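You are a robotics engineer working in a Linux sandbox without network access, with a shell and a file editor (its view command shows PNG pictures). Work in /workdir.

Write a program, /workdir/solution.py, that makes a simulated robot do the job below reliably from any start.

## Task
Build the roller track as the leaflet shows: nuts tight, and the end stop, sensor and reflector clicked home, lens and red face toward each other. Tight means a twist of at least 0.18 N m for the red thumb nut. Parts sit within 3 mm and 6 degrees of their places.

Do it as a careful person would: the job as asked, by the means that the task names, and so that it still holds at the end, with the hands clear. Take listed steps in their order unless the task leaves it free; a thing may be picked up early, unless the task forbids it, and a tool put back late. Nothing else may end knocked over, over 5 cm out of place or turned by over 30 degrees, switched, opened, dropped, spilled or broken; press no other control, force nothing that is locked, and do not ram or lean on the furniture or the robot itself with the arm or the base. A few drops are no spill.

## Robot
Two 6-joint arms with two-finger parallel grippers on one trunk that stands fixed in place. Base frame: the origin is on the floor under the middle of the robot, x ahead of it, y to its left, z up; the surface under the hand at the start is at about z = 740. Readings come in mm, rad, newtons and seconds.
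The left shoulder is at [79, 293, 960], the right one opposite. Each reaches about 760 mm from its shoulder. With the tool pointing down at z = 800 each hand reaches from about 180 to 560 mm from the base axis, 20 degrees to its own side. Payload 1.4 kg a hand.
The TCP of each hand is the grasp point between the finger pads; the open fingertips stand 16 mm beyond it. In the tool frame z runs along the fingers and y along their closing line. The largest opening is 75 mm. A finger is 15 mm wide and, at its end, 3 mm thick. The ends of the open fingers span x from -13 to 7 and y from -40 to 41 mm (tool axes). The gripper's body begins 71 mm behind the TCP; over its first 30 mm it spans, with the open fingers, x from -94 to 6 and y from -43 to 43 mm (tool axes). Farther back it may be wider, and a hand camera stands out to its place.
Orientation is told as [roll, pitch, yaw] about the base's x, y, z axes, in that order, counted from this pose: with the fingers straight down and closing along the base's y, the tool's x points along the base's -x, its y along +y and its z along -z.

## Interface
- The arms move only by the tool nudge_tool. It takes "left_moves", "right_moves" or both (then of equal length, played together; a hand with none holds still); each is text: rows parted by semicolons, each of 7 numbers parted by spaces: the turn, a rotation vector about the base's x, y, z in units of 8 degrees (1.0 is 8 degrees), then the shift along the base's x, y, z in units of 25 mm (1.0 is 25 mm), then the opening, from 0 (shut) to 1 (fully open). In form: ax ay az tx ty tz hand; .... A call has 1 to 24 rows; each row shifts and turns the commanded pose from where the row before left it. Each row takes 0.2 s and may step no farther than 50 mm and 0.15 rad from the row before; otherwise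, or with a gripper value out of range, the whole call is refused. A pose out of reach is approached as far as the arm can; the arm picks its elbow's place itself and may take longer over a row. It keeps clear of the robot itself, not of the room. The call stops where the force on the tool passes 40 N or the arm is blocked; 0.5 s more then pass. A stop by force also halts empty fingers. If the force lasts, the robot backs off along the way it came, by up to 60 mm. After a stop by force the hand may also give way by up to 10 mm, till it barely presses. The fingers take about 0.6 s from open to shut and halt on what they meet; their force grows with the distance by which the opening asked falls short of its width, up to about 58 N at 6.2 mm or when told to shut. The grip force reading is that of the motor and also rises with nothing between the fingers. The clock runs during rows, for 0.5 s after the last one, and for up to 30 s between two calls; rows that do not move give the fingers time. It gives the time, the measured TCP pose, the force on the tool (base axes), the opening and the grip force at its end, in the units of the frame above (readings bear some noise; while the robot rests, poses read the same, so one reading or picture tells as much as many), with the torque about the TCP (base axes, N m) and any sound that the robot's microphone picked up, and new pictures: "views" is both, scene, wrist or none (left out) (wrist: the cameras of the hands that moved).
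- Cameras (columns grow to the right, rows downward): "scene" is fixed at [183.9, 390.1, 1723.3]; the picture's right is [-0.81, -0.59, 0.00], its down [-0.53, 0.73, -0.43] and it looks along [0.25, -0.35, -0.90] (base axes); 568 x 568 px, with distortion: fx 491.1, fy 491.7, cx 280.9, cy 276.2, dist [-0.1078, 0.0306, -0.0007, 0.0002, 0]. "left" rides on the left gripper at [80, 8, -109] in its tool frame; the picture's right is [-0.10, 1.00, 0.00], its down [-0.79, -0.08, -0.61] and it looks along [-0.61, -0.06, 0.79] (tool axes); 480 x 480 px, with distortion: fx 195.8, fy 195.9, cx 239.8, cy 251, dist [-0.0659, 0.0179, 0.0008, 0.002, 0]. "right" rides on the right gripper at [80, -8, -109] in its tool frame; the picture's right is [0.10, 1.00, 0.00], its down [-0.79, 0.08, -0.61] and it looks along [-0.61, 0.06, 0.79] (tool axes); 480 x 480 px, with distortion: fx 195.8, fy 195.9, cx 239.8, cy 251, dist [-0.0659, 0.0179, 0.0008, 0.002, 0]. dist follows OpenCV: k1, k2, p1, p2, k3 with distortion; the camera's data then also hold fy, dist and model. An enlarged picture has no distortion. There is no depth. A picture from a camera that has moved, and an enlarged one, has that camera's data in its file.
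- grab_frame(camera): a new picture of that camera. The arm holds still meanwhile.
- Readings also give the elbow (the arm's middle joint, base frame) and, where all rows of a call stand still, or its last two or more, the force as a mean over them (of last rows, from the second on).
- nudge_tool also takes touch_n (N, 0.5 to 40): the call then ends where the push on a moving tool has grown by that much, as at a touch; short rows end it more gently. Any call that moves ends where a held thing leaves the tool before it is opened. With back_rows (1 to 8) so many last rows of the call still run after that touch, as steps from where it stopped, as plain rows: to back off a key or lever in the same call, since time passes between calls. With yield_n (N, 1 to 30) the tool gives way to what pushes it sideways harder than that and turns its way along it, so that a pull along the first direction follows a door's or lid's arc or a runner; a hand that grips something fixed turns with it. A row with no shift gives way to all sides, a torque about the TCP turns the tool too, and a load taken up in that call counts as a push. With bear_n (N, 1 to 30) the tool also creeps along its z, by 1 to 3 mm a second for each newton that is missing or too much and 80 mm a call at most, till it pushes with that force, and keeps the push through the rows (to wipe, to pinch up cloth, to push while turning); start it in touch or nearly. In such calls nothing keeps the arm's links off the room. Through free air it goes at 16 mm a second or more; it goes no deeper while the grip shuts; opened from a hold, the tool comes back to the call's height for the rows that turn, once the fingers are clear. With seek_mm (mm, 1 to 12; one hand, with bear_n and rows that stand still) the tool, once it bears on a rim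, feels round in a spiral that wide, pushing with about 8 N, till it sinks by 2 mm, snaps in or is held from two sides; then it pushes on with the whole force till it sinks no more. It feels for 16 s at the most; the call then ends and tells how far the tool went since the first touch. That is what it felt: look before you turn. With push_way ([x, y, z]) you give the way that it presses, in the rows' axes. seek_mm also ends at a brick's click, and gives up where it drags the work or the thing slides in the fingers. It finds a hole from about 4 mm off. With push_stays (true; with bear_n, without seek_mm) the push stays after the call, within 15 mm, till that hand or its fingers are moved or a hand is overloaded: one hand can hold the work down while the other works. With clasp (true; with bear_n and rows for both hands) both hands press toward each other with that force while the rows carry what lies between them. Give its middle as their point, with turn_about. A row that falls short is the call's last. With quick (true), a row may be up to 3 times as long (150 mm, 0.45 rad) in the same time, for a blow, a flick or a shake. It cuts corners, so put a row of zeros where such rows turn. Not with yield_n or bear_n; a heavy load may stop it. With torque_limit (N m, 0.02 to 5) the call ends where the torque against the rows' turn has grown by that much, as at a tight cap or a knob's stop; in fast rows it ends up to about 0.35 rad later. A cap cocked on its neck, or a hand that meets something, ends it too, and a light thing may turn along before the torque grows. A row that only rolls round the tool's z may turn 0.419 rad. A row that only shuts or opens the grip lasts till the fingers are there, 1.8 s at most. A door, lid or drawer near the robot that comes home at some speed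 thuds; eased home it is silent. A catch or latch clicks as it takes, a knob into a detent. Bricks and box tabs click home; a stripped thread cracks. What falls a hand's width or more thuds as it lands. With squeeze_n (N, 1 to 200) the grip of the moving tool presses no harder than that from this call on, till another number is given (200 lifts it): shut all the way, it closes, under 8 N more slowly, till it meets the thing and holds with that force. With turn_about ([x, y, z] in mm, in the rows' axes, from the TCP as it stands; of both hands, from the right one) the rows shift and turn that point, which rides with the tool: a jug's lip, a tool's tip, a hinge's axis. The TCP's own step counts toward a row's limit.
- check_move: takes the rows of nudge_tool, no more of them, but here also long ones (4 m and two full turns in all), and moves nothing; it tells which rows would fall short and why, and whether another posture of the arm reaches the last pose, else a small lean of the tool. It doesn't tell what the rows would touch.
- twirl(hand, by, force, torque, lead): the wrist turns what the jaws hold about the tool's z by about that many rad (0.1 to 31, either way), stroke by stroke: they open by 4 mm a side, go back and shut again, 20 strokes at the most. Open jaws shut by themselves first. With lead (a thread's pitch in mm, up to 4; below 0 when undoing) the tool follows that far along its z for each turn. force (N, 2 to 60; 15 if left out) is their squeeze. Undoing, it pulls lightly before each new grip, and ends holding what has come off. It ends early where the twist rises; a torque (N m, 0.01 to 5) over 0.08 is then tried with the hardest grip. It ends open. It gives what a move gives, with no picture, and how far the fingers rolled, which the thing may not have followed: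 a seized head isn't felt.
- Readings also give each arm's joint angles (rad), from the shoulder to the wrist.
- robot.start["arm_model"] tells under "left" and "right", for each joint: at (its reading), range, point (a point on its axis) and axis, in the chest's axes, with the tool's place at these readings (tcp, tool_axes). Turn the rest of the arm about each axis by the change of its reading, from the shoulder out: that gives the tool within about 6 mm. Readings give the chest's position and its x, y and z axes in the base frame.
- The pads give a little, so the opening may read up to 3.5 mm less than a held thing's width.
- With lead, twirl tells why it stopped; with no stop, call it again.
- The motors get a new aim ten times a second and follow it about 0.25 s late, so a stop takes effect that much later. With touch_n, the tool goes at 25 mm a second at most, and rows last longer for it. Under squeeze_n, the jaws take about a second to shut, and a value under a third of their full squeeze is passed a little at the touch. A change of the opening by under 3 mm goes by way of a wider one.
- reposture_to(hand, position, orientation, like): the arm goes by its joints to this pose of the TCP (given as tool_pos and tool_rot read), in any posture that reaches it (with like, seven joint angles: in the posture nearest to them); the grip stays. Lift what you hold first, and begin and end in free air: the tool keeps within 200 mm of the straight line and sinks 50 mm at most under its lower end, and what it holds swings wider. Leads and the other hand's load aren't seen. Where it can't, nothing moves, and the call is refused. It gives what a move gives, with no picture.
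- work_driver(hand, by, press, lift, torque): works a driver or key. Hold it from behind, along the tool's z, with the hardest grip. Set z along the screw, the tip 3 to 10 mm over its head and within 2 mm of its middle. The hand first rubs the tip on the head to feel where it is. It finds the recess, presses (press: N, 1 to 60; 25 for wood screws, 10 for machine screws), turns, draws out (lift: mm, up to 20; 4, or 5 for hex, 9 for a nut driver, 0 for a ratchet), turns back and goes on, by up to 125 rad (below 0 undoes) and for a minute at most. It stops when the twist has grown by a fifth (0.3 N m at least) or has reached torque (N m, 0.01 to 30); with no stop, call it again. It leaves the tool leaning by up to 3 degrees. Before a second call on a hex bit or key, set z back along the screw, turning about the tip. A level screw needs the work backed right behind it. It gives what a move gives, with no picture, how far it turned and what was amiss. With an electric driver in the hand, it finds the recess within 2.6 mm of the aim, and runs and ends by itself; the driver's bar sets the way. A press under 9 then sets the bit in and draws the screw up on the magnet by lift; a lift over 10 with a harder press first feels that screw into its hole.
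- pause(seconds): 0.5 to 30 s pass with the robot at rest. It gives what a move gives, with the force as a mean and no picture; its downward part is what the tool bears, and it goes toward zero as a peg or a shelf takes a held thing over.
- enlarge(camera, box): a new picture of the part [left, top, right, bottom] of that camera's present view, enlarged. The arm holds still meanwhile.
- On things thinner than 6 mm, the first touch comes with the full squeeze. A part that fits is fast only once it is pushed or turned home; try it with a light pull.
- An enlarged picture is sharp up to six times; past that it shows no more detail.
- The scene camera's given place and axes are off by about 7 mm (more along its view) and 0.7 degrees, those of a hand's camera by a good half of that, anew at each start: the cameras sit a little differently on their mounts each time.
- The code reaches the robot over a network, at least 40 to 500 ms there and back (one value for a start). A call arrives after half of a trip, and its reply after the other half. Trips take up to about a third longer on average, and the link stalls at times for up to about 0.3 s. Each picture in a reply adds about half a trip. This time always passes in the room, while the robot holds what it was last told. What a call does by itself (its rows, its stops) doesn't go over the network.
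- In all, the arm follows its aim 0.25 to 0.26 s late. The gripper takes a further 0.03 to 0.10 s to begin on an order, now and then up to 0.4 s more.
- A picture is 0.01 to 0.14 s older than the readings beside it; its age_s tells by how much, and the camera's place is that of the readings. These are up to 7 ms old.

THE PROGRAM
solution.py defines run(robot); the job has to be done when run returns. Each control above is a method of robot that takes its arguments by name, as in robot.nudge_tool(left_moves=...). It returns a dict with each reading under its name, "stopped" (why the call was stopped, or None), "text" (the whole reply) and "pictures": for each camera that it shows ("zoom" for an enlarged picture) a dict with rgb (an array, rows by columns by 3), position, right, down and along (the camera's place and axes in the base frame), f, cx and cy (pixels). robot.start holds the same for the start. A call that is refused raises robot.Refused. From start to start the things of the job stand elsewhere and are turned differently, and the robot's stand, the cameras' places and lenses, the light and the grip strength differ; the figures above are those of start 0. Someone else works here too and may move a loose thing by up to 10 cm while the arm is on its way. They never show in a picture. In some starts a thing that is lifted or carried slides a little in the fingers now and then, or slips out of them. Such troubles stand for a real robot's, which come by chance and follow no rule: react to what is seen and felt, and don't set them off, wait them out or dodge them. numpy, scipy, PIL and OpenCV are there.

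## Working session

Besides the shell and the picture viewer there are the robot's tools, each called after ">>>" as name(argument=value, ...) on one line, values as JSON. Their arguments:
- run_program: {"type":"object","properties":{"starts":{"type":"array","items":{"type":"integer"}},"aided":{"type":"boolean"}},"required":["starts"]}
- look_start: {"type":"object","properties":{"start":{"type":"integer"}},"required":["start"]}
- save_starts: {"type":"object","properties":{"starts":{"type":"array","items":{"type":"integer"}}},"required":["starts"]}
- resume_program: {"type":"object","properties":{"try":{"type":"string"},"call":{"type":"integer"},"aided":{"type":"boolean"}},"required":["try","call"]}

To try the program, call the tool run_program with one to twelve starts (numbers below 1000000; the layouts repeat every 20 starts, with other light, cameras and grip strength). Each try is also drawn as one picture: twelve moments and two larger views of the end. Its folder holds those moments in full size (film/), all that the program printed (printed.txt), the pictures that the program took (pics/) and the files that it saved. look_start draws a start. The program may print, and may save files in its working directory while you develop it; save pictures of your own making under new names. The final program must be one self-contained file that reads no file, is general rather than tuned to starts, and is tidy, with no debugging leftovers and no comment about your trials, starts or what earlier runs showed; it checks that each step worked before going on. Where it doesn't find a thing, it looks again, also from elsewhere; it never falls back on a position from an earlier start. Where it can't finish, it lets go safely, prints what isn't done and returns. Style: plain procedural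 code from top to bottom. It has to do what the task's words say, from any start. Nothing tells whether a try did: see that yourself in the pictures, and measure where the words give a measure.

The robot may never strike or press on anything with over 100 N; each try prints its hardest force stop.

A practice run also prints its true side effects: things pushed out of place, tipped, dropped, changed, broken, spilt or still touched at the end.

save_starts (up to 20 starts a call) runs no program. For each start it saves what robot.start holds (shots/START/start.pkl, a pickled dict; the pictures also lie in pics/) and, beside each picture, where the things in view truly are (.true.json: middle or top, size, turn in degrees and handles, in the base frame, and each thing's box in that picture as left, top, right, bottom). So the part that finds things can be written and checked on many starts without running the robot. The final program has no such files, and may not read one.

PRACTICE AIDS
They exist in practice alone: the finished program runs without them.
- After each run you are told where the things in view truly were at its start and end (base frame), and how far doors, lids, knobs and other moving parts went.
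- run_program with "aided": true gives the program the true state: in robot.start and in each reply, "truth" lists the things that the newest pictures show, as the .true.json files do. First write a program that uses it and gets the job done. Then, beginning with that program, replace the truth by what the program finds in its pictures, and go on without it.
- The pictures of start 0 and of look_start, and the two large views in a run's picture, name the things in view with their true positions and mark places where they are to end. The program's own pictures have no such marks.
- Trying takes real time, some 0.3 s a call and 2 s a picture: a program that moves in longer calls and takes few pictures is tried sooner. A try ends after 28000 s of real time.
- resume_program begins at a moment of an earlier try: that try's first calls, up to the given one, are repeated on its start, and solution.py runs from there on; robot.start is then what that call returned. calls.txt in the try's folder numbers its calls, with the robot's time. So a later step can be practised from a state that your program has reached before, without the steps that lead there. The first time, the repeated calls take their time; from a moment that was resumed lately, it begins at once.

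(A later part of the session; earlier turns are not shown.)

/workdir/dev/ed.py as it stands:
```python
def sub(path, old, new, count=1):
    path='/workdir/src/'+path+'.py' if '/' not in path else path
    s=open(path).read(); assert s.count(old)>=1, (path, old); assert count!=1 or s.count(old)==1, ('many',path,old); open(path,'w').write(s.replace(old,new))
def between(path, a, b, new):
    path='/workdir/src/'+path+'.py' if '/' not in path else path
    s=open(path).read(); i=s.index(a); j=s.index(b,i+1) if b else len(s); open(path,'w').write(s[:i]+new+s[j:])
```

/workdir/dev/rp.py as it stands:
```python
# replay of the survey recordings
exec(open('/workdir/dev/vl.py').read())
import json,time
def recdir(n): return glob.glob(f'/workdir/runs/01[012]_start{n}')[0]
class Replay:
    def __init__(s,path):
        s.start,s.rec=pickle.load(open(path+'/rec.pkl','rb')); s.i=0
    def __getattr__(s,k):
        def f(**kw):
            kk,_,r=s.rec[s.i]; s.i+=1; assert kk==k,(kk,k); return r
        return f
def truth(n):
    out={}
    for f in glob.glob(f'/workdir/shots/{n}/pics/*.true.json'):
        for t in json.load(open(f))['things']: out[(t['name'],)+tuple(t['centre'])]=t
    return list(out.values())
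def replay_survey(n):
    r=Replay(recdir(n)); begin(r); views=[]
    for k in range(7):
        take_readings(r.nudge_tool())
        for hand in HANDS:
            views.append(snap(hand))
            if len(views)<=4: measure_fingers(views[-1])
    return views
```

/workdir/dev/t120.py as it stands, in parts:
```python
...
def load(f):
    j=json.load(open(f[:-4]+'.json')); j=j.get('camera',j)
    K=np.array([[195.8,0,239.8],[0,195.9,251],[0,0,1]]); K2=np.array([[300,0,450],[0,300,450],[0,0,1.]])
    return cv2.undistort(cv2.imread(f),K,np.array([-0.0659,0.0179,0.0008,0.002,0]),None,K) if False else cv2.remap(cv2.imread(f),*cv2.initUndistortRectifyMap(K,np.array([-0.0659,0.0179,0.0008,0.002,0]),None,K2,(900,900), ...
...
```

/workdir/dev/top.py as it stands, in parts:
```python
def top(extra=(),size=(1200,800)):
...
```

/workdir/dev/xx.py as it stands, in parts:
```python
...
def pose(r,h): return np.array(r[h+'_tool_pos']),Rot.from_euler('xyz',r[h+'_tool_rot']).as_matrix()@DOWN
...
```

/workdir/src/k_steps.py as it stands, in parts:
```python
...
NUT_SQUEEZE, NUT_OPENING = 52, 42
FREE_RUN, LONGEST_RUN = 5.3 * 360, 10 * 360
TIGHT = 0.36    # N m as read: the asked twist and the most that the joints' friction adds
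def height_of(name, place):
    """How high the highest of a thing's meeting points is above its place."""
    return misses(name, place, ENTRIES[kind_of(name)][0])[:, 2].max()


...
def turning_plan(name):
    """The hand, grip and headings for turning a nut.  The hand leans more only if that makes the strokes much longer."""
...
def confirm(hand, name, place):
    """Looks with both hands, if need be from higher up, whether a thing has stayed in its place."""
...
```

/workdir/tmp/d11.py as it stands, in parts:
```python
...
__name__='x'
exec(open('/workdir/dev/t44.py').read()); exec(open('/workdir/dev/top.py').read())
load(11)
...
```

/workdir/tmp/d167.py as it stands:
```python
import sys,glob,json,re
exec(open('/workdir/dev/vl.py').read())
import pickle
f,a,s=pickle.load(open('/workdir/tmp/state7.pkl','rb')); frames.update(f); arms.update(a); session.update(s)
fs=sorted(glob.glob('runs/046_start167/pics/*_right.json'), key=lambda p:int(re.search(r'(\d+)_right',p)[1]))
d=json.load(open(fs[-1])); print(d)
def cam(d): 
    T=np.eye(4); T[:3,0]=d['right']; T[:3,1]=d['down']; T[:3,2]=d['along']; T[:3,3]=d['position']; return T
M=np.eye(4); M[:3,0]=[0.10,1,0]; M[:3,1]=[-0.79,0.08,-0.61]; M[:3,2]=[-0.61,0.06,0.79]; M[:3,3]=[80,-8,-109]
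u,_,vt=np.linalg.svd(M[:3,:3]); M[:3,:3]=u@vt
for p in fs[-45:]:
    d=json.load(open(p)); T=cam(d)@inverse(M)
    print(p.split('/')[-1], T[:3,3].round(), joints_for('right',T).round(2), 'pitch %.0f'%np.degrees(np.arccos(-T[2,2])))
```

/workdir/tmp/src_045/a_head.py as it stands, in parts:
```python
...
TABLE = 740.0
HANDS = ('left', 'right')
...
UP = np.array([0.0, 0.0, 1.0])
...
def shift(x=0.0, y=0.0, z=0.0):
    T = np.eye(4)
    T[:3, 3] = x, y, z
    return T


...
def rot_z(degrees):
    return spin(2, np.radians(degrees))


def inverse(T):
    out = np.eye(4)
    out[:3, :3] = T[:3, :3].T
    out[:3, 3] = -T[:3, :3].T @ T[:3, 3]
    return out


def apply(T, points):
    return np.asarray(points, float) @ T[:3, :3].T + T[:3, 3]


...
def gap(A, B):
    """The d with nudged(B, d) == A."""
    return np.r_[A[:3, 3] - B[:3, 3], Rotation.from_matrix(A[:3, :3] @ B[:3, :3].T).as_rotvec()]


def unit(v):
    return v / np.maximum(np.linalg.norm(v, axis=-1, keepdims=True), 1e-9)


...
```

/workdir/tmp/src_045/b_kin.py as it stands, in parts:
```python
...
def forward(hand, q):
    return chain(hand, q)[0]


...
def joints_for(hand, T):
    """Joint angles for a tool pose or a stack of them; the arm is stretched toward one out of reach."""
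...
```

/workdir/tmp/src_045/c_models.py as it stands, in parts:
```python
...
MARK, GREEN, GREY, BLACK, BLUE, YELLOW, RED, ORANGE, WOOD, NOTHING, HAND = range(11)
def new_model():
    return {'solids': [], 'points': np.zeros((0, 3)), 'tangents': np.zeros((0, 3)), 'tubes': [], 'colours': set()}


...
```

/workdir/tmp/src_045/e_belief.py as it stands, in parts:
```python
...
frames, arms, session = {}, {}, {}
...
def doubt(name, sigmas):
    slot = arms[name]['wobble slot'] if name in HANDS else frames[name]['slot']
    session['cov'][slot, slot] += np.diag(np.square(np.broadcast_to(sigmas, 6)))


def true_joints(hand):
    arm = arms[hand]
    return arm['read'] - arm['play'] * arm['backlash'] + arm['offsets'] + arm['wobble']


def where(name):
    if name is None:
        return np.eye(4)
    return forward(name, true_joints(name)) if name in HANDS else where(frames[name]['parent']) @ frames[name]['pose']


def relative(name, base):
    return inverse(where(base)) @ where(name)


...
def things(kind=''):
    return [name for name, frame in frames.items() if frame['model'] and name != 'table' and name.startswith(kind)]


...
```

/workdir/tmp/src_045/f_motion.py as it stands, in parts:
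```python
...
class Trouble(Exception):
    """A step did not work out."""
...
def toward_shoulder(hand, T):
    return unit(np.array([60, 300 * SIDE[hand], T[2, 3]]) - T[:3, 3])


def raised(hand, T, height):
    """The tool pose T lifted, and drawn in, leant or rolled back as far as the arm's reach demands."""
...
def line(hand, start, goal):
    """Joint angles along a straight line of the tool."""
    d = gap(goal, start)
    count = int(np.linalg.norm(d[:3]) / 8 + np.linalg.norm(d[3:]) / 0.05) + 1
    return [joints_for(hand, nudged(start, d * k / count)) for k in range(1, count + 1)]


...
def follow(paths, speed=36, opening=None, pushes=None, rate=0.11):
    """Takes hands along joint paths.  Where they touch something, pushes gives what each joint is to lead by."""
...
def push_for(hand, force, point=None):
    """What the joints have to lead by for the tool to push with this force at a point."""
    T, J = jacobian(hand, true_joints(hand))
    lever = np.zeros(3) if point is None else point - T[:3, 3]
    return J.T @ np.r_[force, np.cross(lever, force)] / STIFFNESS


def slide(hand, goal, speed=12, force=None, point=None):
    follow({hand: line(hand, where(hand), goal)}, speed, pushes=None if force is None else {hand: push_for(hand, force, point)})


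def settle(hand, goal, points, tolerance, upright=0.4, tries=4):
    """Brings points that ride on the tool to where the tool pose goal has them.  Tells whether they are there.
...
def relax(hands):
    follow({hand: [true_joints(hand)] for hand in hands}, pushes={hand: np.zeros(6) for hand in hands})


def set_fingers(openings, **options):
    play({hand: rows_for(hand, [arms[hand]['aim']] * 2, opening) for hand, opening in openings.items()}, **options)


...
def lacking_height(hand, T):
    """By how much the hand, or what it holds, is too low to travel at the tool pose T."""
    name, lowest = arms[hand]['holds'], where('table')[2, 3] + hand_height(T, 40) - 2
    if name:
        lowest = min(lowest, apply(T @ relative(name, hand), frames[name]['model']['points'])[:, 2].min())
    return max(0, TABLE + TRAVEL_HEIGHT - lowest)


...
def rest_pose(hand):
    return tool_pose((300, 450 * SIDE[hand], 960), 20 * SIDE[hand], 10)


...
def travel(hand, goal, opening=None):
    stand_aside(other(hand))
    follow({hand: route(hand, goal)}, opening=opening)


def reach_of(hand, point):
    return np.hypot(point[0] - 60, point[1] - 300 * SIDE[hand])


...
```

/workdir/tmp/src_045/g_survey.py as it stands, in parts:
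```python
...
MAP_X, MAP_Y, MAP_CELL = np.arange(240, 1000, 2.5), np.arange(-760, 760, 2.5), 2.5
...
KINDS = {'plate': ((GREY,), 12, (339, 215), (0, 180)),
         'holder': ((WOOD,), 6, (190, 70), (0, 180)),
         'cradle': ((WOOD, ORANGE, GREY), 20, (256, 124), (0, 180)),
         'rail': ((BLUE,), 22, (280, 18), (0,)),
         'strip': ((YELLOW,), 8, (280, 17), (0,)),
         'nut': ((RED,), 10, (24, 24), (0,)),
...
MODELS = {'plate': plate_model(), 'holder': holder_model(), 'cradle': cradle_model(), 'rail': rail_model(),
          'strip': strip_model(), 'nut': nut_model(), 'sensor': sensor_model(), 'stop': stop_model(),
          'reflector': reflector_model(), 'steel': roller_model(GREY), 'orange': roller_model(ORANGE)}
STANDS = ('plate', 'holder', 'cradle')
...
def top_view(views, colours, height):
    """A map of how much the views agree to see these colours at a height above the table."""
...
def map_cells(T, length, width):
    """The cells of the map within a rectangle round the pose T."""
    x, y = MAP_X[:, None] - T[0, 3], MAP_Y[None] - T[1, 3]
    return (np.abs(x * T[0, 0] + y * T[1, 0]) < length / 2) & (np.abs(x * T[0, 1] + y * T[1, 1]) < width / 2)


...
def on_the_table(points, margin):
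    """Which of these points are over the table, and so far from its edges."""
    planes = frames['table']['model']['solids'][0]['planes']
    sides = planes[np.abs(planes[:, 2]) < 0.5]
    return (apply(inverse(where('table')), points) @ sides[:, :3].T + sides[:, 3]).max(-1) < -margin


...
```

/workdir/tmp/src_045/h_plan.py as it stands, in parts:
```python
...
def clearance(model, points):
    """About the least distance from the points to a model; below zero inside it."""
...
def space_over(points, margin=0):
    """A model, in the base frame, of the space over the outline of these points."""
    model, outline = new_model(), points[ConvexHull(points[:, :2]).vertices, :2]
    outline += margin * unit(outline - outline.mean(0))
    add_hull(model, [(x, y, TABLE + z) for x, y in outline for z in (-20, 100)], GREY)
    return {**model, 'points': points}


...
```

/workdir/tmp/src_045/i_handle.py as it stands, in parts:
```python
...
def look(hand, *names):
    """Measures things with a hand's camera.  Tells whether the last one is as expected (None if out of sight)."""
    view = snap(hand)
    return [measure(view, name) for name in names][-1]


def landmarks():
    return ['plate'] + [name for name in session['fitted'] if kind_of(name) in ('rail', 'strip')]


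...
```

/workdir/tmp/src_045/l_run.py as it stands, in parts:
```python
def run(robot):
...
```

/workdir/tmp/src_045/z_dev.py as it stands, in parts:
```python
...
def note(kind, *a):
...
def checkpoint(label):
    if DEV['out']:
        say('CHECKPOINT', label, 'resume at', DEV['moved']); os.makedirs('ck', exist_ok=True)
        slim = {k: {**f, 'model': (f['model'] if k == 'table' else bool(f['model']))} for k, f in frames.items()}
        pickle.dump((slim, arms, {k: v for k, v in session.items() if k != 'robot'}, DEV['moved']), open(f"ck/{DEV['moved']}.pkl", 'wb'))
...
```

View /workdir/runs/046_start167/film.png

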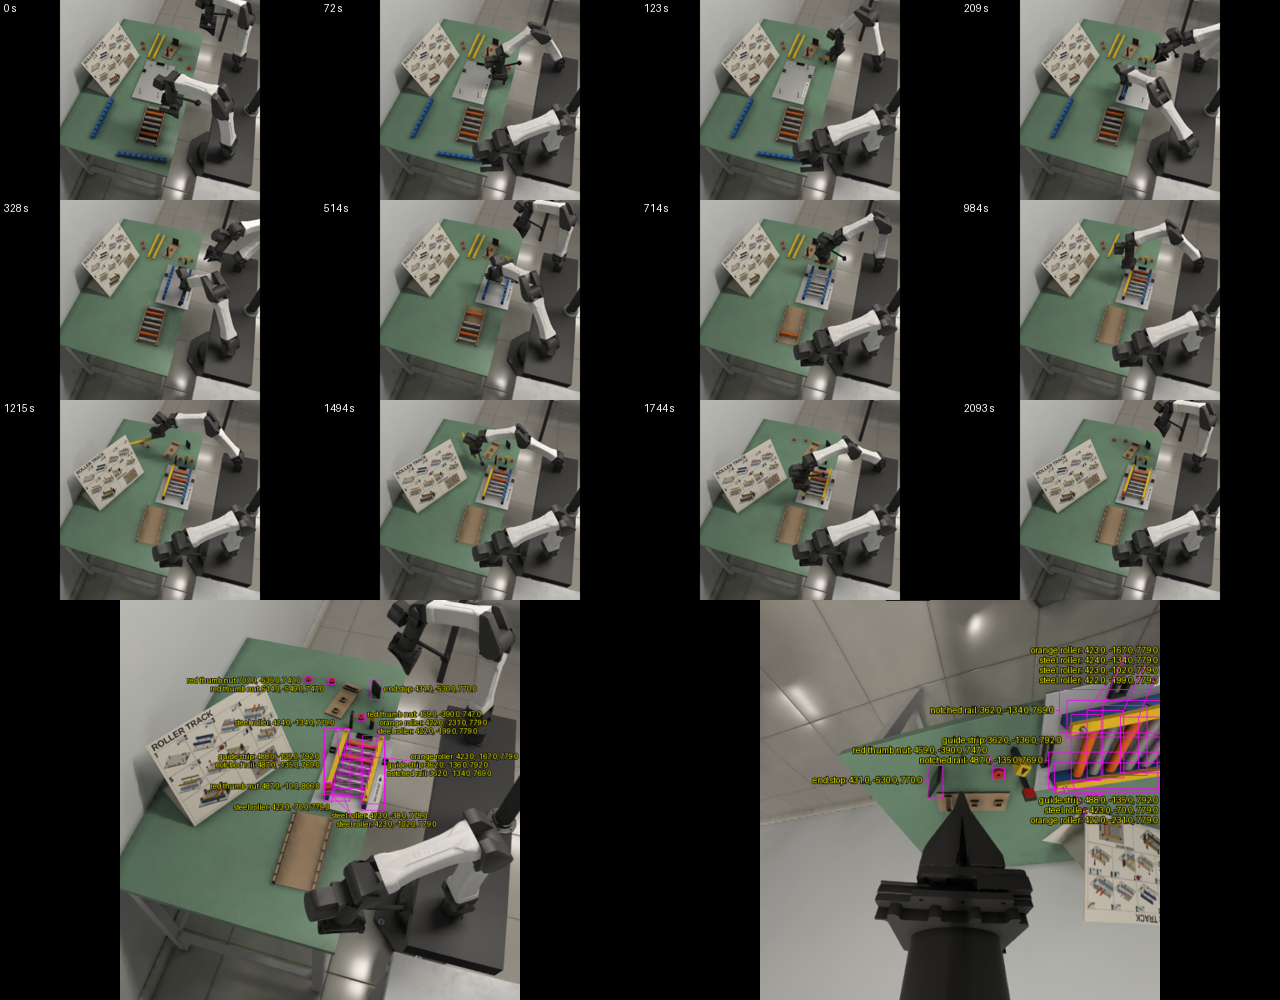

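```bash
cd /workdir; cat > tmp/leaf.py <<'E'
import glob,re,cv2,numpy as np
ims=[]
for d in sorted(glob.glob('runs/0[34]*_start*')):
    n=int(re.search(r'start(\d+)',d)[1])
    fs=sorted(glob.glob(d+'/film/*.png'))
    if n%20 in (0,7,10) and len(fs)>=12 and n>=100 and int(d[5:8])>=33:
        a,b=cv2.imread(fs[0]),cv2.imread(fs[-1])
        im=cv2.resize(((a.astype(int)+b)//2).astype(np.uint8),(320,320)); cv2.putText(im,d[5:],(3,14),0,.5,(0,0,255),1); ims.append(im)
print(len(ims))
while len(ims)%4: ims.append(ims[0]*0)
cv2.imwrite('tmp/m.png',np.vstack([np.hstack(ims[i:i+4]) for i in range(0,len(ims),4)]))
a,b=cv2.imread('runs/046_start167/film/07_984s.png'),cv2.imread('runs/046_start167/film/08_1215s.png')
cv2.imwrite('tmp/m2.png',np.hstack([a,b]))
E
python tmp/leaf.py; cat > tmp/d167b.py <<'E'
exec(open('tmp/d167.py').read().split('for p in fs[-45:]')[0])
for p in fs:
    k=int(re.search(r'(\d+)_right',p)[1])
    if 735<k<860:
        d=json.load(open(p)); T=cam(d)@inverse(M)
        print(k, T[:3,3].round(), joints_for('right',T).round(2), 'pitch %.0f'%np.degrees(np.arccos(-T[2,2])), 'x', (-T[:3,0]).round(2))
E
python tmp/d167b.py | tail -n +2; awk '$1>735 && $1<800' runs/046_start167/calls.txt | tr '\n' ';'
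```

```text
17
741 [ 571. -239.  812.] [ 0.13  1.02  0.95  1.06  1.35 -1.43] pitch 14 x [-0.01  0.97  0.23]
743 [ 572. -298.  811.] [-0.07  1.04  0.94  1.12  1.09 -1.63] pitch 28 x [-0.02  0.89  0.46]
745 [ 574. -300.  775.] [-0.07  1.09  0.98  1.02  1.1  -1.64] pitch 27 x [-0.03  0.89  0.45]
749 [ 573. -300.  788.] [-0.07  1.07  0.97  1.05  1.09 -1.64] pitch 27 x [-0.03  0.89  0.45]
752 [ 616. -254.  807.] [0.11 1.06 0.93 0.79 1.85 0.81] pitch 26 x [ 0.65 -0.63  0.43]
755 [ 662. -443.  918.] [-0.25  0.88  0.98  0.63  1.25 -1.39] pitch 41 x [0.18 0.92 0.36]
759 [ 645. -405.  907.] [-0.24  0.69  1.44  0.15  1.58  1.  ] pitch 49 x [ 0.14 -0.9   0.41]
761 [ 671. -351.  899.] [-0.02  0.83  1.19  0.45  2.06  1.6 ] pitch 46 x [-0.33 -0.88  0.35]
764 [ 618. -259.  781.] [0.1  1.1  0.96 0.71 1.85 0.81] pitch 26 x [ 0.64 -0.63  0.44]
766 [ 660. -419.  916.] [-0.26  0.86  1.03  0.54  1.54  1.  ] pitch 41 x [ 0.19 -0.92  0.33]
770 [ 662. -437.  918.] [-0.25  0.87  0.98  0.63  1.24 -1.39] pitch 41 x [0.17 0.91 0.36]
773 [ 670. -349.  899.] [-0.01  0.82  1.19  0.46  2.06  1.61] pitch 46 x [-0.33 -0.88  0.35]
783 [ 589. -289.  808.] [0.05 0.89 1.25 0.6  1.83 0.75] pitch 27 x [ 0.64 -0.63  0.44]
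785 [ 635. -468.  915.] [-0.32  0.79  1.16  0.56  1.2  -1.45] pitch 42 x [0.18 0.92 0.36]
788 [ 641. -419.  916.] [-0.24  0.74  1.23  0.47  1.7   1.24] pitch 40 x [-0.05 -0.95  0.3 ]
791 [ 644. -415.  915.] [-0.13  0.8   1.13  0.5   1.6  -0.86] pitch 41 x [0.6  0.69 0.41]
793 [ 601. -279.  794.] [0.06 0.94 1.24 0.51 1.77 0.55] pitch 28 x [ 0.75 -0.47  0.47]
799 [ 605. -278.  811.] [0.06 0.92 1.19 0.57 1.77 0.55] pitch 29 x [ 0.75 -0.47  0.47]
801 [ 723. -451.  827.] [-0.23  1.22  0.75  0.26  1.55  0.04] pitch 52 x [ 0.59 -0.18  0.79]
803 [ 724. -455.  793.] [-0.23  1.29  0.75  0.19  1.57  0.04] pitch 52 x [ 0.59 -0.18  0.79]
807 [ 726. -454.  802.] [-0.23  1.28  0.75  0.19  1.56  0.03] pitch 53 x [ 0.58 -0.17  0.8 ]
809 [ 601. -563.  803.] [-0.45  0.9   1.49 -0.17  1.59  0.07] pitch 52 x [ 0.52 -0.33  0.79]
815 [ 601. -556.  818.] [-0.44  0.86  1.49 -0.12  1.59  0.07] pitch 52 x [ 0.53 -0.33  0.79]
817 [ 601. -275.  819.] [0.06 0.89 1.21 0.58 1.76 0.55] pitch 28 x [ 0.75 -0.47  0.47]
819 [ 602. -281.  776.] [0.05 0.97 1.24 0.48 1.76 0.55] pitch 28 x [ 0.75 -0.48  0.46]
829 [ 602. -279.  789.] [0.06 0.95 1.23 0.51 1.76 0.55] pitch 28 x [ 0.75 -0.48  0.46]
831 [ 639. -314.  807.] [-0.    1.15  0.76  0.82  1.81  0.7 ] pitch 27 x [ 0.63 -0.63  0.45]
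834 [ 664. -505.  906.] [-0.39  0.92  1.01  0.49  1.08 -1.46] pitch 49 x [0.12 0.9  0.42]
837 [ 666. -461.  907.] [-0.33  0.84  1.19  0.25  1.52  0.94] pitch 49 x [ 0.13 -0.9   0.42]
839 [ 649. -437.  955.] [-0.17  0.84  0.89  0.71  1.58 -0.89] pitch 40 x [0.61 0.69 0.4 ]
842 [ 643. -306.  780.] [0.01 1.2  0.76 0.76 1.82 0.71] pitch 27 x [ 0.64 -0.63  0.45]
844 [ 672. -435.  898.] [-0.16  0.86  1.17  0.28  1.56 -0.88] pitch 48 x [0.54 0.69 0.48]
847 [ 693. -404.  901.] [-0.11  0.94  0.99  0.49  2.01  1.51] pitch 47 x [-0.33 -0.87  0.36]
850 [ 663. -505.  899.] [-0.39  0.93  1.02  0.48  1.07 -1.45] pitch 49 x [0.13 0.89 0.44]
736 1214.7 s nudge_tool;737 1214.9 s grab_frame;738 1226.7 s nudge_tool;739 1226.8 s grab_frame;740 1228.5 s nudge_tool;741 1230.0 s nudge_tool;742 1231.1 s nudge_tool;743 1232.4 s nudge_tool;744 1234.6 s nudge_tool;745 1234.8 s grab_frame;746 1246.3 s nudge_tool;747 1246.5 s grab_frame;748 1248.3 s nudge_tool;749 1248.4 s grab_frame;750 1250.2 s nudge_tool;751 1251.5 s nudge_tool;752 1253.6 s nudge_tool;753 1253.8 s grab_frame;754 1258.4 s nudge_tool;755 1258.5 s grab_frame;756 1260.4 s nudge_tool;757 1261.9 s nudge_tool;758 1262.9 s nudge_tool;759 1264.0 s nudge_tool;760 1266.3 s nudge_tool;761 1266.4 s grab_frame;762 1272.3 s nudge_tool;763 1272.5 s grab_frame;764 1274.7 s nudge_tool;765 1274.8 s grab_frame;766 1276.0 s nudge_tool;767 1277.1 s nudge_tool;768 1278.6 s nudge_tool;769 1279.6 s nudge_tool;770 1280.7 s nudge_tool;771 1281.8 s nudge_tool;772 1283.0 s nudge_tool;773 1285.1 s nudge_tool;774 1285.3 s grab_frame;775 1290.8 s nudge_tool;776 1290.9 s grab_frame;777 1296.6 s nudge_tool;778 1297.5 s nudge_tool;779 1297.6 s grab_frame;780 1303.3 s nudge_tool;781 1304.3 s nudge_tool;782 1304.4 s grab_frame;783 1309.5 s nudge_tool;784 1309.6 s grab_frame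;785 1314.5 s nudge_tool;786 1316.2 s nudge_tool;787 1316.4 s grab_frame;788 1321.5 s nudge_tool;789 1321.6 s grab_frame;790 1327.2 s nudge_tool;791 1328.1 s nudge_tool;792 1328.2 s grab_frame;793 1333.9 s nudge_tool;794 1335.8 s nudge_tool;795 1335.9 s grab_frame;796 1341.8 s nudge_tool;797 1342.8 s nudge_tool;798 1343.9 s nudge_tool;799 1345.0 s nudge_tool;
```

View /workdir/tmp/m.png

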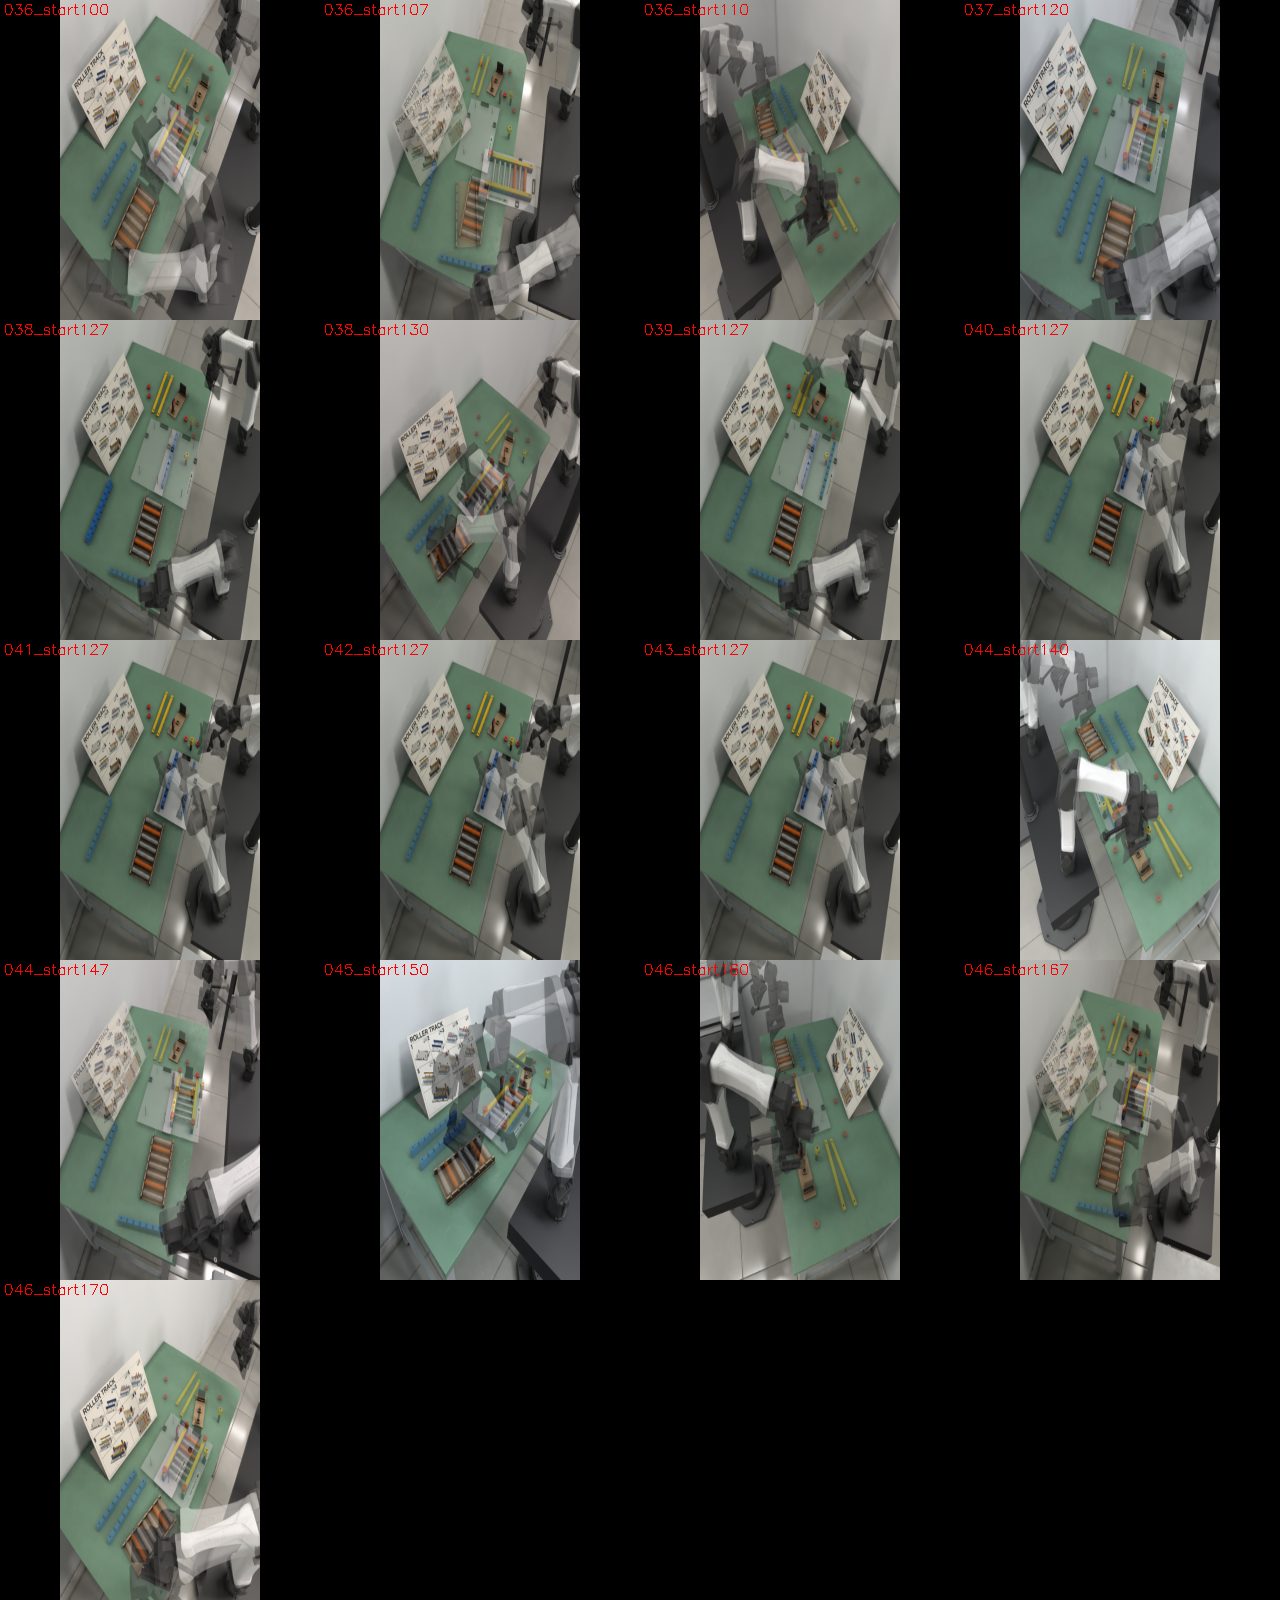

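View /workdir/tmp/m2.png

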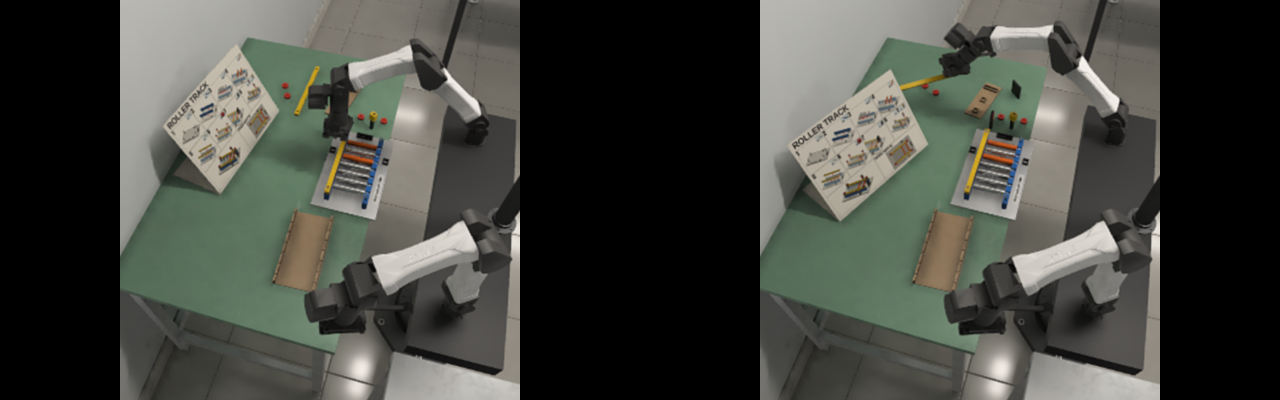

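```bash
cd /workdir; sed -n 17,60p dev/rp.py; cat dev/top.py; grep -n "def add_hull" -A22 src/c_models.py; grep -n "def new_model" -A5 src/c_models.py; grep -n "def table_model" -A8 src/c_models.py
```

```text
def replay_survey(n):
    r=Replay(recdir(n)); begin(r); views=[]
    for k in range(7):
        take_readings(r.nudge_tool())
        for hand in HANDS:
            views.append(snap(hand))
            if len(views)<=4: measure_fingers(views[-1])
    return views
def top(extra=(),size=(1200,800)):
    im=np.full((size[1],size[0],3),255,np.uint8); k=0.8
    P=lambda p:np.round(np.c_[size[0]/2-k*p[:,1],size[1]-k*p[:,0]]).astype(np.int32)
    c=frames['table']['model']['solids'][0]['corners']; cv2.polylines(im,[cv2.convexHull(P(apply(where('table'),c)))],True,(0,160,0),1)
    for h in HANDS:
        for r in (530,704): cv2.circle(im,tuple(P(np.array([[60,300*SIDE[h]]]))[0].tolist()),int(r*k),(220,220,220),1)
    for name in things():
        for s in frames[name]['model']['solids']:
            pts=apply(where(name),s['corners'])
            if 'planes' in s: cv2.polylines(im,[cv2.convexHull(P(pts))],True,(60,60,60),1)
            else: cv2.line(im,*[tuple(x.tolist()) for x in P(pts)],(0,0,200) if 'nut' in name else (120,120,120),max(1,int(2*k*s['radius'])))
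        if frames[name]['parent'] not in('cradle',): cv2.putText(im,name,tuple(P(where(name)[None,:3,3])[0].tolist()),0,0.45,(200,0,0),1)
    for model,T,col in extra:
        for p in P(apply(T,model['points'][::3])): cv2.circle(im,tuple(p.tolist()),1,col,-1)
    return im
26:def add_hull(model, corners, colour, side_colour=None):
27-    corners = np.array(corners, float)
28-    planes = np.unique(np.round(ConvexHull(corners).equations, 5), axis=0)
29-    colours = np.where(np.abs(planes[:, 2]) < 0.5, side_colour or colour, colour)
30-    centre = corners.mean(0)
31-    model['colours'].add(colour)
32-    model['solids'].append({'planes': planes, 'colours': colours, 'centre': centre, 'corners': corners,
33-                            'reach': np.linalg.norm(corners - centre, axis=1).max()})
34-
35-
36-def add_box(model, xs, ys, zs, colour, edges='all', side_colour=None):
37-    add_hull(model, [(x, y, z) for x in xs for y in ys for z in zs], colour, side_colour)
38-    ring = [(xs[0], ys[0]), (xs[1], ys[0]), (xs[1], ys[1]), (xs[0], ys[1])]
39-    for a, b in zip(ring, ring[1:] + ring[:1]):
40-        if edges:
41-            add_line(model, (*a, zs[1]), (*b, zs[1]))
42-        if edges == 'all':
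43-            add_line(model, (*a, zs[0]), (*b, zs[0]))
44-            add_line(model, (*a, zs[0]), (*a, zs[1]))
45-
46-
47-def add_tube(model, a, b, radius, colour, rings=(0, 1), sides=True):
48-    a, b = np.array(a, float), np.array(b, float)
6:def new_model():
7-    return {'solids': [], 'points': np.zeros((0, 3)), 'tangents': np.zeros((0, 3)), 'tubes': [], 'colours': set()}
8-
9-
10-def add_line(model, a, b, margin=0.7):
11-    a, b = np.array(a, float), np.array(b, float)
178:def table_model(outline):
179-    model = new_model()
180-    add_hull(model, [(x, y, z) for x, y in outline for z in (-30, 0)], GREEN)
181-    return model
182-
183-
184-@lru_cache(maxsize=32)
185-def finger_model(opening):
186-    """The true outline of both fingers, in the tool's frame."""
```

```bash
cd /workdir; cp -r src tmp/src_046_before; python - <<'E'
import sys
sys.path.insert(0,'dev')
from ed import sub, between

# 1. rail: press on a tooth nearer to the hand
sub('h_plan', """            ways, back, tips = [unit(across + 1.7 * sign * pose[:3, 0]) for sign in (1, -1)], inward, [top + beyond + 16 * pose[:3, 0]]
""", """            ways, back = [unit(across + 1.7 * sign * pose[:3, 0]) for sign in (1, -1)], inward
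            tips = [top + beyond + np.copysign(x, pose[:3, 0] @ inward) * pose[:3, 0] for x in (16, 48, 80)]
""")

# 2. nuts: come down afresh, with shorter strokes or the other hand
sub('k_steps', '''    """The longest run of headings, clockwise, through which a hand can turn a nut."""''',
 '''    """The longest run of headings, clockwise, through which a hand can turn a nut; shorter each time that it begins anew."""''')
sub('k_steps', """    return max(runs, key=len, default=headings[:0])
""", """    run = max(runs, key=len, default=headings[:0])
    cut = min(9 * session['begun'].count((hand, name)), max(0, len(run) // 2 - 13))
    return run[cut:len(run) - cut]
""")
sub('k_steps', """        if len(headings) > 20:
            return""", """        if len(headings) > 20:
            session['begun'].append((hand, name))
            return""")
between('k_steps', "def tighten(name, place):", "def confirm(", '''def turn_down(name, place):
    """Turns a nut stroke by stroke until the twist stays high, and returns that; None if the hand has strayed from it.

    The grip slips before the thread could strip."""
    def seat(heading):
        return shift(*(where('plate') @ place)[:3, 3] + max(0, height_of(name, place)) * UP) @ rot_z(heading) @ grip

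    def aside(heading):
        return np.linalg.norm(gap(seat(heading), where(hand))[:2])

    def turn(start, end, pushes=None):
        headings = np.linspace(start, end, int(abs(end - start) / 8) + 2)[1:]
        follow({hand: [joints_for(hand, seat(heading)) for heading in headings]}, pushes=pushes, rate=0.36)

    hand, grip, headings = turning_plan(name)
    first, last, firm = headings[0], headings[-1], 0
    note('tighten', name, hand, first, last, np.degrees(np.arccos(-grip[2, 2])).round())
    travel(hand, raised(hand, seat(first), 22), NUT_OPENING)
    for _ in range(60):
        doubt(name, (0, 0, 0.5, 0, 0, 0))
        if look(hand, *landmarks(), name) is False or session['turned'][name] > LONGEST_RUN:
            raise Trouble(f'the {name} does not run down the stud')
        if np.linalg.norm(gap(seat(first), where(hand))[:3]) > 8:
            slide(hand, seat(first), 8)
        settle(hand, seat(first), [(0, 0, 10)], 2.2, upright=1, tries=2)
        set_fingers({hand: 0}, squeeze_n=NUT_SQUEEZE)
        if abs(arms[hand]['width'] - 24.5) > 2.5:
            raise Trouble(f'the fingers missed the {name}')
        heading = first
        while heading > last + 5 and firm < 2 and aside(heading) < 5:
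            step = min(heading - last, 12 if firm else max(28, FREE_RUN - session['turned'][name]))
            turn(heading, heading - step, {hand: push_for(hand, -UP * (session['turned'][name] < 360))})
            heading -= step
            session['turned'][name] += step
            twist = arms[hand]['twist']
            firm = firm + 1 if twist > TIGHT else 0
            note('turned', name, session['turned'][name], arms[hand]['twist'], height_of(name, place), arms[hand]['width'], gap(where(hand), seat(heading)))
        if firm:
            relax([hand])
        set_fingers({hand: NUT_OPENING})
        if firm == 2:
            break
        turn(heading, first)
        if aside(first) > 18:    # a finger may have caught behind the nut
            relax([hand])
            break
    slide(hand, raised(hand, where(hand), 40), 10)
    doubt(name, (0, 0, 1, 0, 0, 0))
    look(hand, *landmarks(), name)
    return twist if firm == 2 else None


def tighten(name, place):
    for _ in range(8):
        twist = turn_down(name, place)
        if twist and height_of(name, place) > 2.5:
            raise Trouble(f'the {name} sticks before it is down')
        if twist:
            print(f'The {name} is tight at {twist:.2f} N m.')
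            return
        print(f'The hand has strayed from the {name} and begins anew.')
    raise Trouble(f'the hand does not stay on the {name}')


''')
sub('e_belief', "fitted={}, turned={}, faced=set(), lost={})", "fitted={}, turned={}, begun=[], faced=set(), lost={})")

# 3. the leaflet's stand
sub('g_survey', "def survey(hands=HANDS, aside=0):", '''def find_leaflet(views):
    """The leaflet's stand takes up the largest patch at the back of the table that shows no green; held things keep clear of it."""
    cells = np.stack(np.meshgrid(MAP_X, MAP_Y, [TABLE], indexing='ij'), -1)[:, :, 0]
    hidden = (top_view(views, (GREEN,), 0) < 0.25) & on_the_table(cells, 10) & (cells[..., 0] > 650)
    for stand in STANDS:
        hidden &= ~map_cells(where(stand), *np.add(KINDS[stand][2], 30))
    patches, count = label(cv2.morphologyEx(hidden.astype(np.uint8), cv2.MORPH_OPEN, np.ones((23, 23))))
    if count:
        session['leaflet'] = space_over(cells[patches == 1 + np.bincount(patches.ravel())[1:].argmax()], height=400)


def survey(hands=HANDS, aside=0):''')
sub('g_survey', """        if not missing:
            return
""", """        if not missing:
            find_leaflet(views)
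            return
""")
sub('h_plan', "def space_over(points, margin=0):", "def space_over(points, margin=0, height=100):")
sub('h_plan', "for z in (-20, 100)], GREY)", "for z in (-20, height)], GREY)")
sub('e_belief', "faced=set(), lost={})", "faced=set(),\n                   lost={}, leaflet=new_model())")
E
grep -n "import" src/a_head.py; grep -n "def sub" -A12 dev/ed.py; grep -n "label" src/*.py | head
```

```text
6:import re
7:from functools import lru_cache
8:from itertools import product
10:import cv2
11:import numpy as np
12:from scipy.linalg import eigh
13:from scipy.spatial import ConvexHull, distance_matrix
14:from scipy.spatial.transform import Rotation
1:def sub(path, old, new, count=1):
2-    path='/workdir/src/'+path+'.py' if '/' not in path else path
3-    s=open(path).read(); assert s.count(old)>=1, (path, old); assert count!=1 or s.count(old)==1, ('many',path,old); open(path,'w').write(s.replace(old,new))
4-def between(path, a, b, new):
5-    path='/workdir/src/'+path+'.py' if '/' not in path else path
6-    s=open(path).read(); i=s.index(a); j=s.index(b,i+1) if b else len(s); open(path,'w').write(s[:i]+new+s[j:])
src/c_models.py:68:# In the plate's frame x runs toward the end stop and y away from the label; z starts at the table.
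src/g_survey.py:346:    patches, count = label(cv2.morphologyEx(hidden.astype(np.uint8), cv2.MORPH_OPEN, np.ones((23, 23))))
src/z_dev.py:35:def checkpoint(label):
src/z_dev.py:37:        say('CHECKPOINT', label, 'resume at', DEV['moved']); os.makedirs('ck', exist_ok=True)
```

```bash
cd /workdir; python - <<'E'
import sys
sys.path.insert(0,'dev')
from ed import sub, between
sub('a_head', "from scipy.linalg import eigh\n", "from scipy.linalg import eigh\nfrom scipy.ndimage import label\n")
sub('z_dev', "def checkpoint(label):", "def checkpoint(label):  ") if 0 else None
between('f_motion', "def route(hand, goal):", "def rest_pose(", '''def near_leaflet(hand, T):
    """Whether what a hand holds is near the leaflet's stand at the tool pose T."""
    name = arms[hand]['holds']
    return bool(name) and clearance(session['leaflet'], apply(T @ relative(name, hand), frames[name]['model']['points'][::4])) < 45


def drawn_in(hand, q):
    """These joint angles, or those with the arm drawn in until what it holds is clear of the leaflet's stand."""
    for _ in range(25):
        T = forward(hand, q)
        if not near_leaflet(hand, T):
            break
        q = joints_for(hand, shift(*10 * toward_shoulder(hand, T)) @ T)
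    return q


def route(hand, goal):
    """A path to a tool pose: straight if that is close by, else up, across and down."""
    now = where(hand)
    d = gap(goal, now)
    if np.linalg.norm(d[:2]) < 25 and np.abs(joints_for(hand, goal) - true_joints(hand))[4:].max() < 0.25:
        return line(hand, now, goal)
    start, end = (raised(hand, T, lacking_height(hand, T)) for T in (now, goal))
    across = np.linspace(joints_for(hand, start), joints_for(hand, end), 9)
    for q in across[1:-1]:    # where the hand would hang lower than at the ends, the shoulder lifts it
        T = forward(hand, q)
        q[1] -= lacking_height(hand, T) / reach_of(hand, T[:3, 3])
    return line(hand, now, start) + [drawn_in(hand, q) for q in across] + [across[-1]] + line(hand, end, goal)


''')
sub('f_motion', """    merits += np.random""", """    merits -= [3 * (near_leaflet(hand, T) or lacking_height(hand, T) > 10) for T in poses] if arms[hand]['holds'] else 0
    merits += np.random""")
sub('h_plan', """            found.append((cost + 5 * len(met), hand,""", """            cost += 20 * (clearance(session['leaflet'], apply(pose, MODELS['strip']['points'])) < 15)
            found.append((cost + 5 * len(met), hand,""")
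E
cat > tmp/leaf2.py <<'E'
import sys
NS=list(map(int,sys.argv[2:])); OUT=sys.argv[1]; __name__='x'
exec(open('/workdir/dev/t44.py').read()); exec(open('/workdir/dev/top.py').read())
ims=[]
for n in NS:
    t=time.time(); views=replay_survey(n); load(n); session['leaflet']=new_model()
    find_leaflet(views)
    pickle.dump(session['leaflet'],open(f'tmp/leaflet{n}.pkl','wb'))
    p=session['leaflet']['points']
    print(n,p.min(0)[:2],p.max(0)[:2],len(p), 'nearest', sorted((round(clearance(session['leaflet'],apply(where(x),frames[x]['model']['points']))),x) for x in things())[:2],'%.0f s'%(time.time()-t),flush=True)
    im=top([({'points':p[::3]},np.eye(4),(0,0,255))]); cv2.putText(im,str(n),(10,60),0,2,(0,0,0),3); ims.append(cv2.resize(im,(480,320),interpolation=cv2.INTER_AREA))
while len(ims)%3: ims.append(ims[0]*0)
cv2.imwrite(OUT,np.vstack([np.hstack(ims[i:i+3]) for i in range(0,len(ims),3)]))
E
head -12 dev/vl.py; (timeout 250 python tmp/leaf2.py tmp/m.png 7 0 10 11 1 2 3 4 5 > tmp/o1 2>&1 & timeout 250 python tmp/leaf2.py tmp/m2.png 6 8 9 12 13 14 15 16 17 18 19 > tmp/o2 2>&1; wait); cat tmp/o1 tmp/o2
```

```text
import glob,pickle,sys,os
_src=''.join(open(f).read() for f in sorted(glob.glob('/workdir/src/[a-z]_*.py')))
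exec(compile(_src,'src','exec'))
np.set_printoptions(precision=2,suppress=True,linewidth=200)
def told(p):
    T=np.eye(4); T[:3,:3]=Rotation.from_matrix(np.c_[p['right'],p['down'],p['along']]).as_matrix(); T[:3,3]=p['position']; return T
def readpose(r,h):
    T=np.eye(4); T[:3,:3]=Rotation.from_euler('xyz',r[h+'_tool_rot']).as_matrix()@TOOL_DOWN[:3,:3]; T[:3,3]=r[h+'_tool_pos']; return T
def readq(r,h): return joints_for(h,readpose(r,h),np.array(r[h+'_joint angles'])[[0,1,3,4,5,6]])[0]
def overlay(view,bodies,others=[],scale=2,img=None,allpts=False):
    im=cv2.resize(view['rgb'].astype(np.uint8)[...,::-1],None,fx=scale,fy=scale,interpolation=cv2.INTER_CUBIC) if img is None else img
    for i,(m,T) in enumerate(bodies):
7 [ 760. -380.] [985.  55.] 13583 nearest [(29, 'rail 2'), (67, 'nut 3')] 1 s
0 [ 767.5 -265. ] [965. 155.] 12761 nearest [(37, 'nut 4'), (73, 'nut 3')] 1 s
10 [ 725. -105.] [972.5 320. ] 14646 nearest [(82, 'plate'), (90, 'rail 2')] 0 s
11 [ 792.5 -195. ] [985. 225.] 12163 nearest [(86, 'rail 2'), (100, 'plate')] 0 s
1 [755. -60.] [960.  362.5] 13604 nearest [(48, 'rail 2'), (119, 'rail 1')] 0 s
2 [ 772.5 -260. ] [977.5 162.5] 13024 nearest [(55, 'strip 2'), (113, 'rail 2')] 0 s
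3 [ 757.5 -187.5] [985.  247.5] 12962 nearest [(57, 'sensor'), (58, 'plate')] 0 s
4 [ 717.5 -247.5] [970.  177.5] 15570 nearest [(38, 'strip 2'), (65, 'rail 2')] 0 s
5 [ 695. -145.] [962.5 287.5] 15306 nearest [(59, 'plate'), (190, 'rail 1')] 0 s
6 [ 767.5 -237.5] [970. 180.] 13578 nearest [(40, 'sensor'), (51, 'rail 2')] 1 s
8 [ 737.5 -232.5] [970. 190.] 14475 nearest [(39, 'strip 2'), (103, 'plate')] 1 s
9 [ 785. -130.] [985.  292.5] 13173 nearest [(38, 'rail 2'), (100, 'plate')] 0 s
12 [ 695. -145.] [965. 275.] 15833 nearest [(-14, 'rail 2'), (65, 'plate')] 0 s
13 [ 750.  -252.5] [962.5 170. ] 13691 nearest [(27, 'strip 2'), (118, 'plate')] 0 s
14 [ 750.  -167.5] [982.5 255. ] 14634 nearest [(47, 'rail 2'), (76, 'strip 2')] 0 s
15 [ 762.5 -275. ] [975.  142.5] 14074 nearest [(24, 'strip 2'), (94, 'rail 1')] 0 s
16 [695.    7.5] [972.5 432.5] 16286 nearest [(53, 'rail 2'), (68, 'plate')] 0 s
17 [ 695.  -257.5] [970. 165.] 15629 nearest [(-13, 'rail 1'), (32, 'nut 4')] 0 s
18 [ 687.5 -167.5] [960.  262.5] 15432 nearest [(53, 'plate'), (61, 'strip 1')] 0 s
19 [ 747.5 -282.5] [965. 140.] 14073 nearest [(51, 'nut 4'), (96, 'nut 3')] 0 s
```

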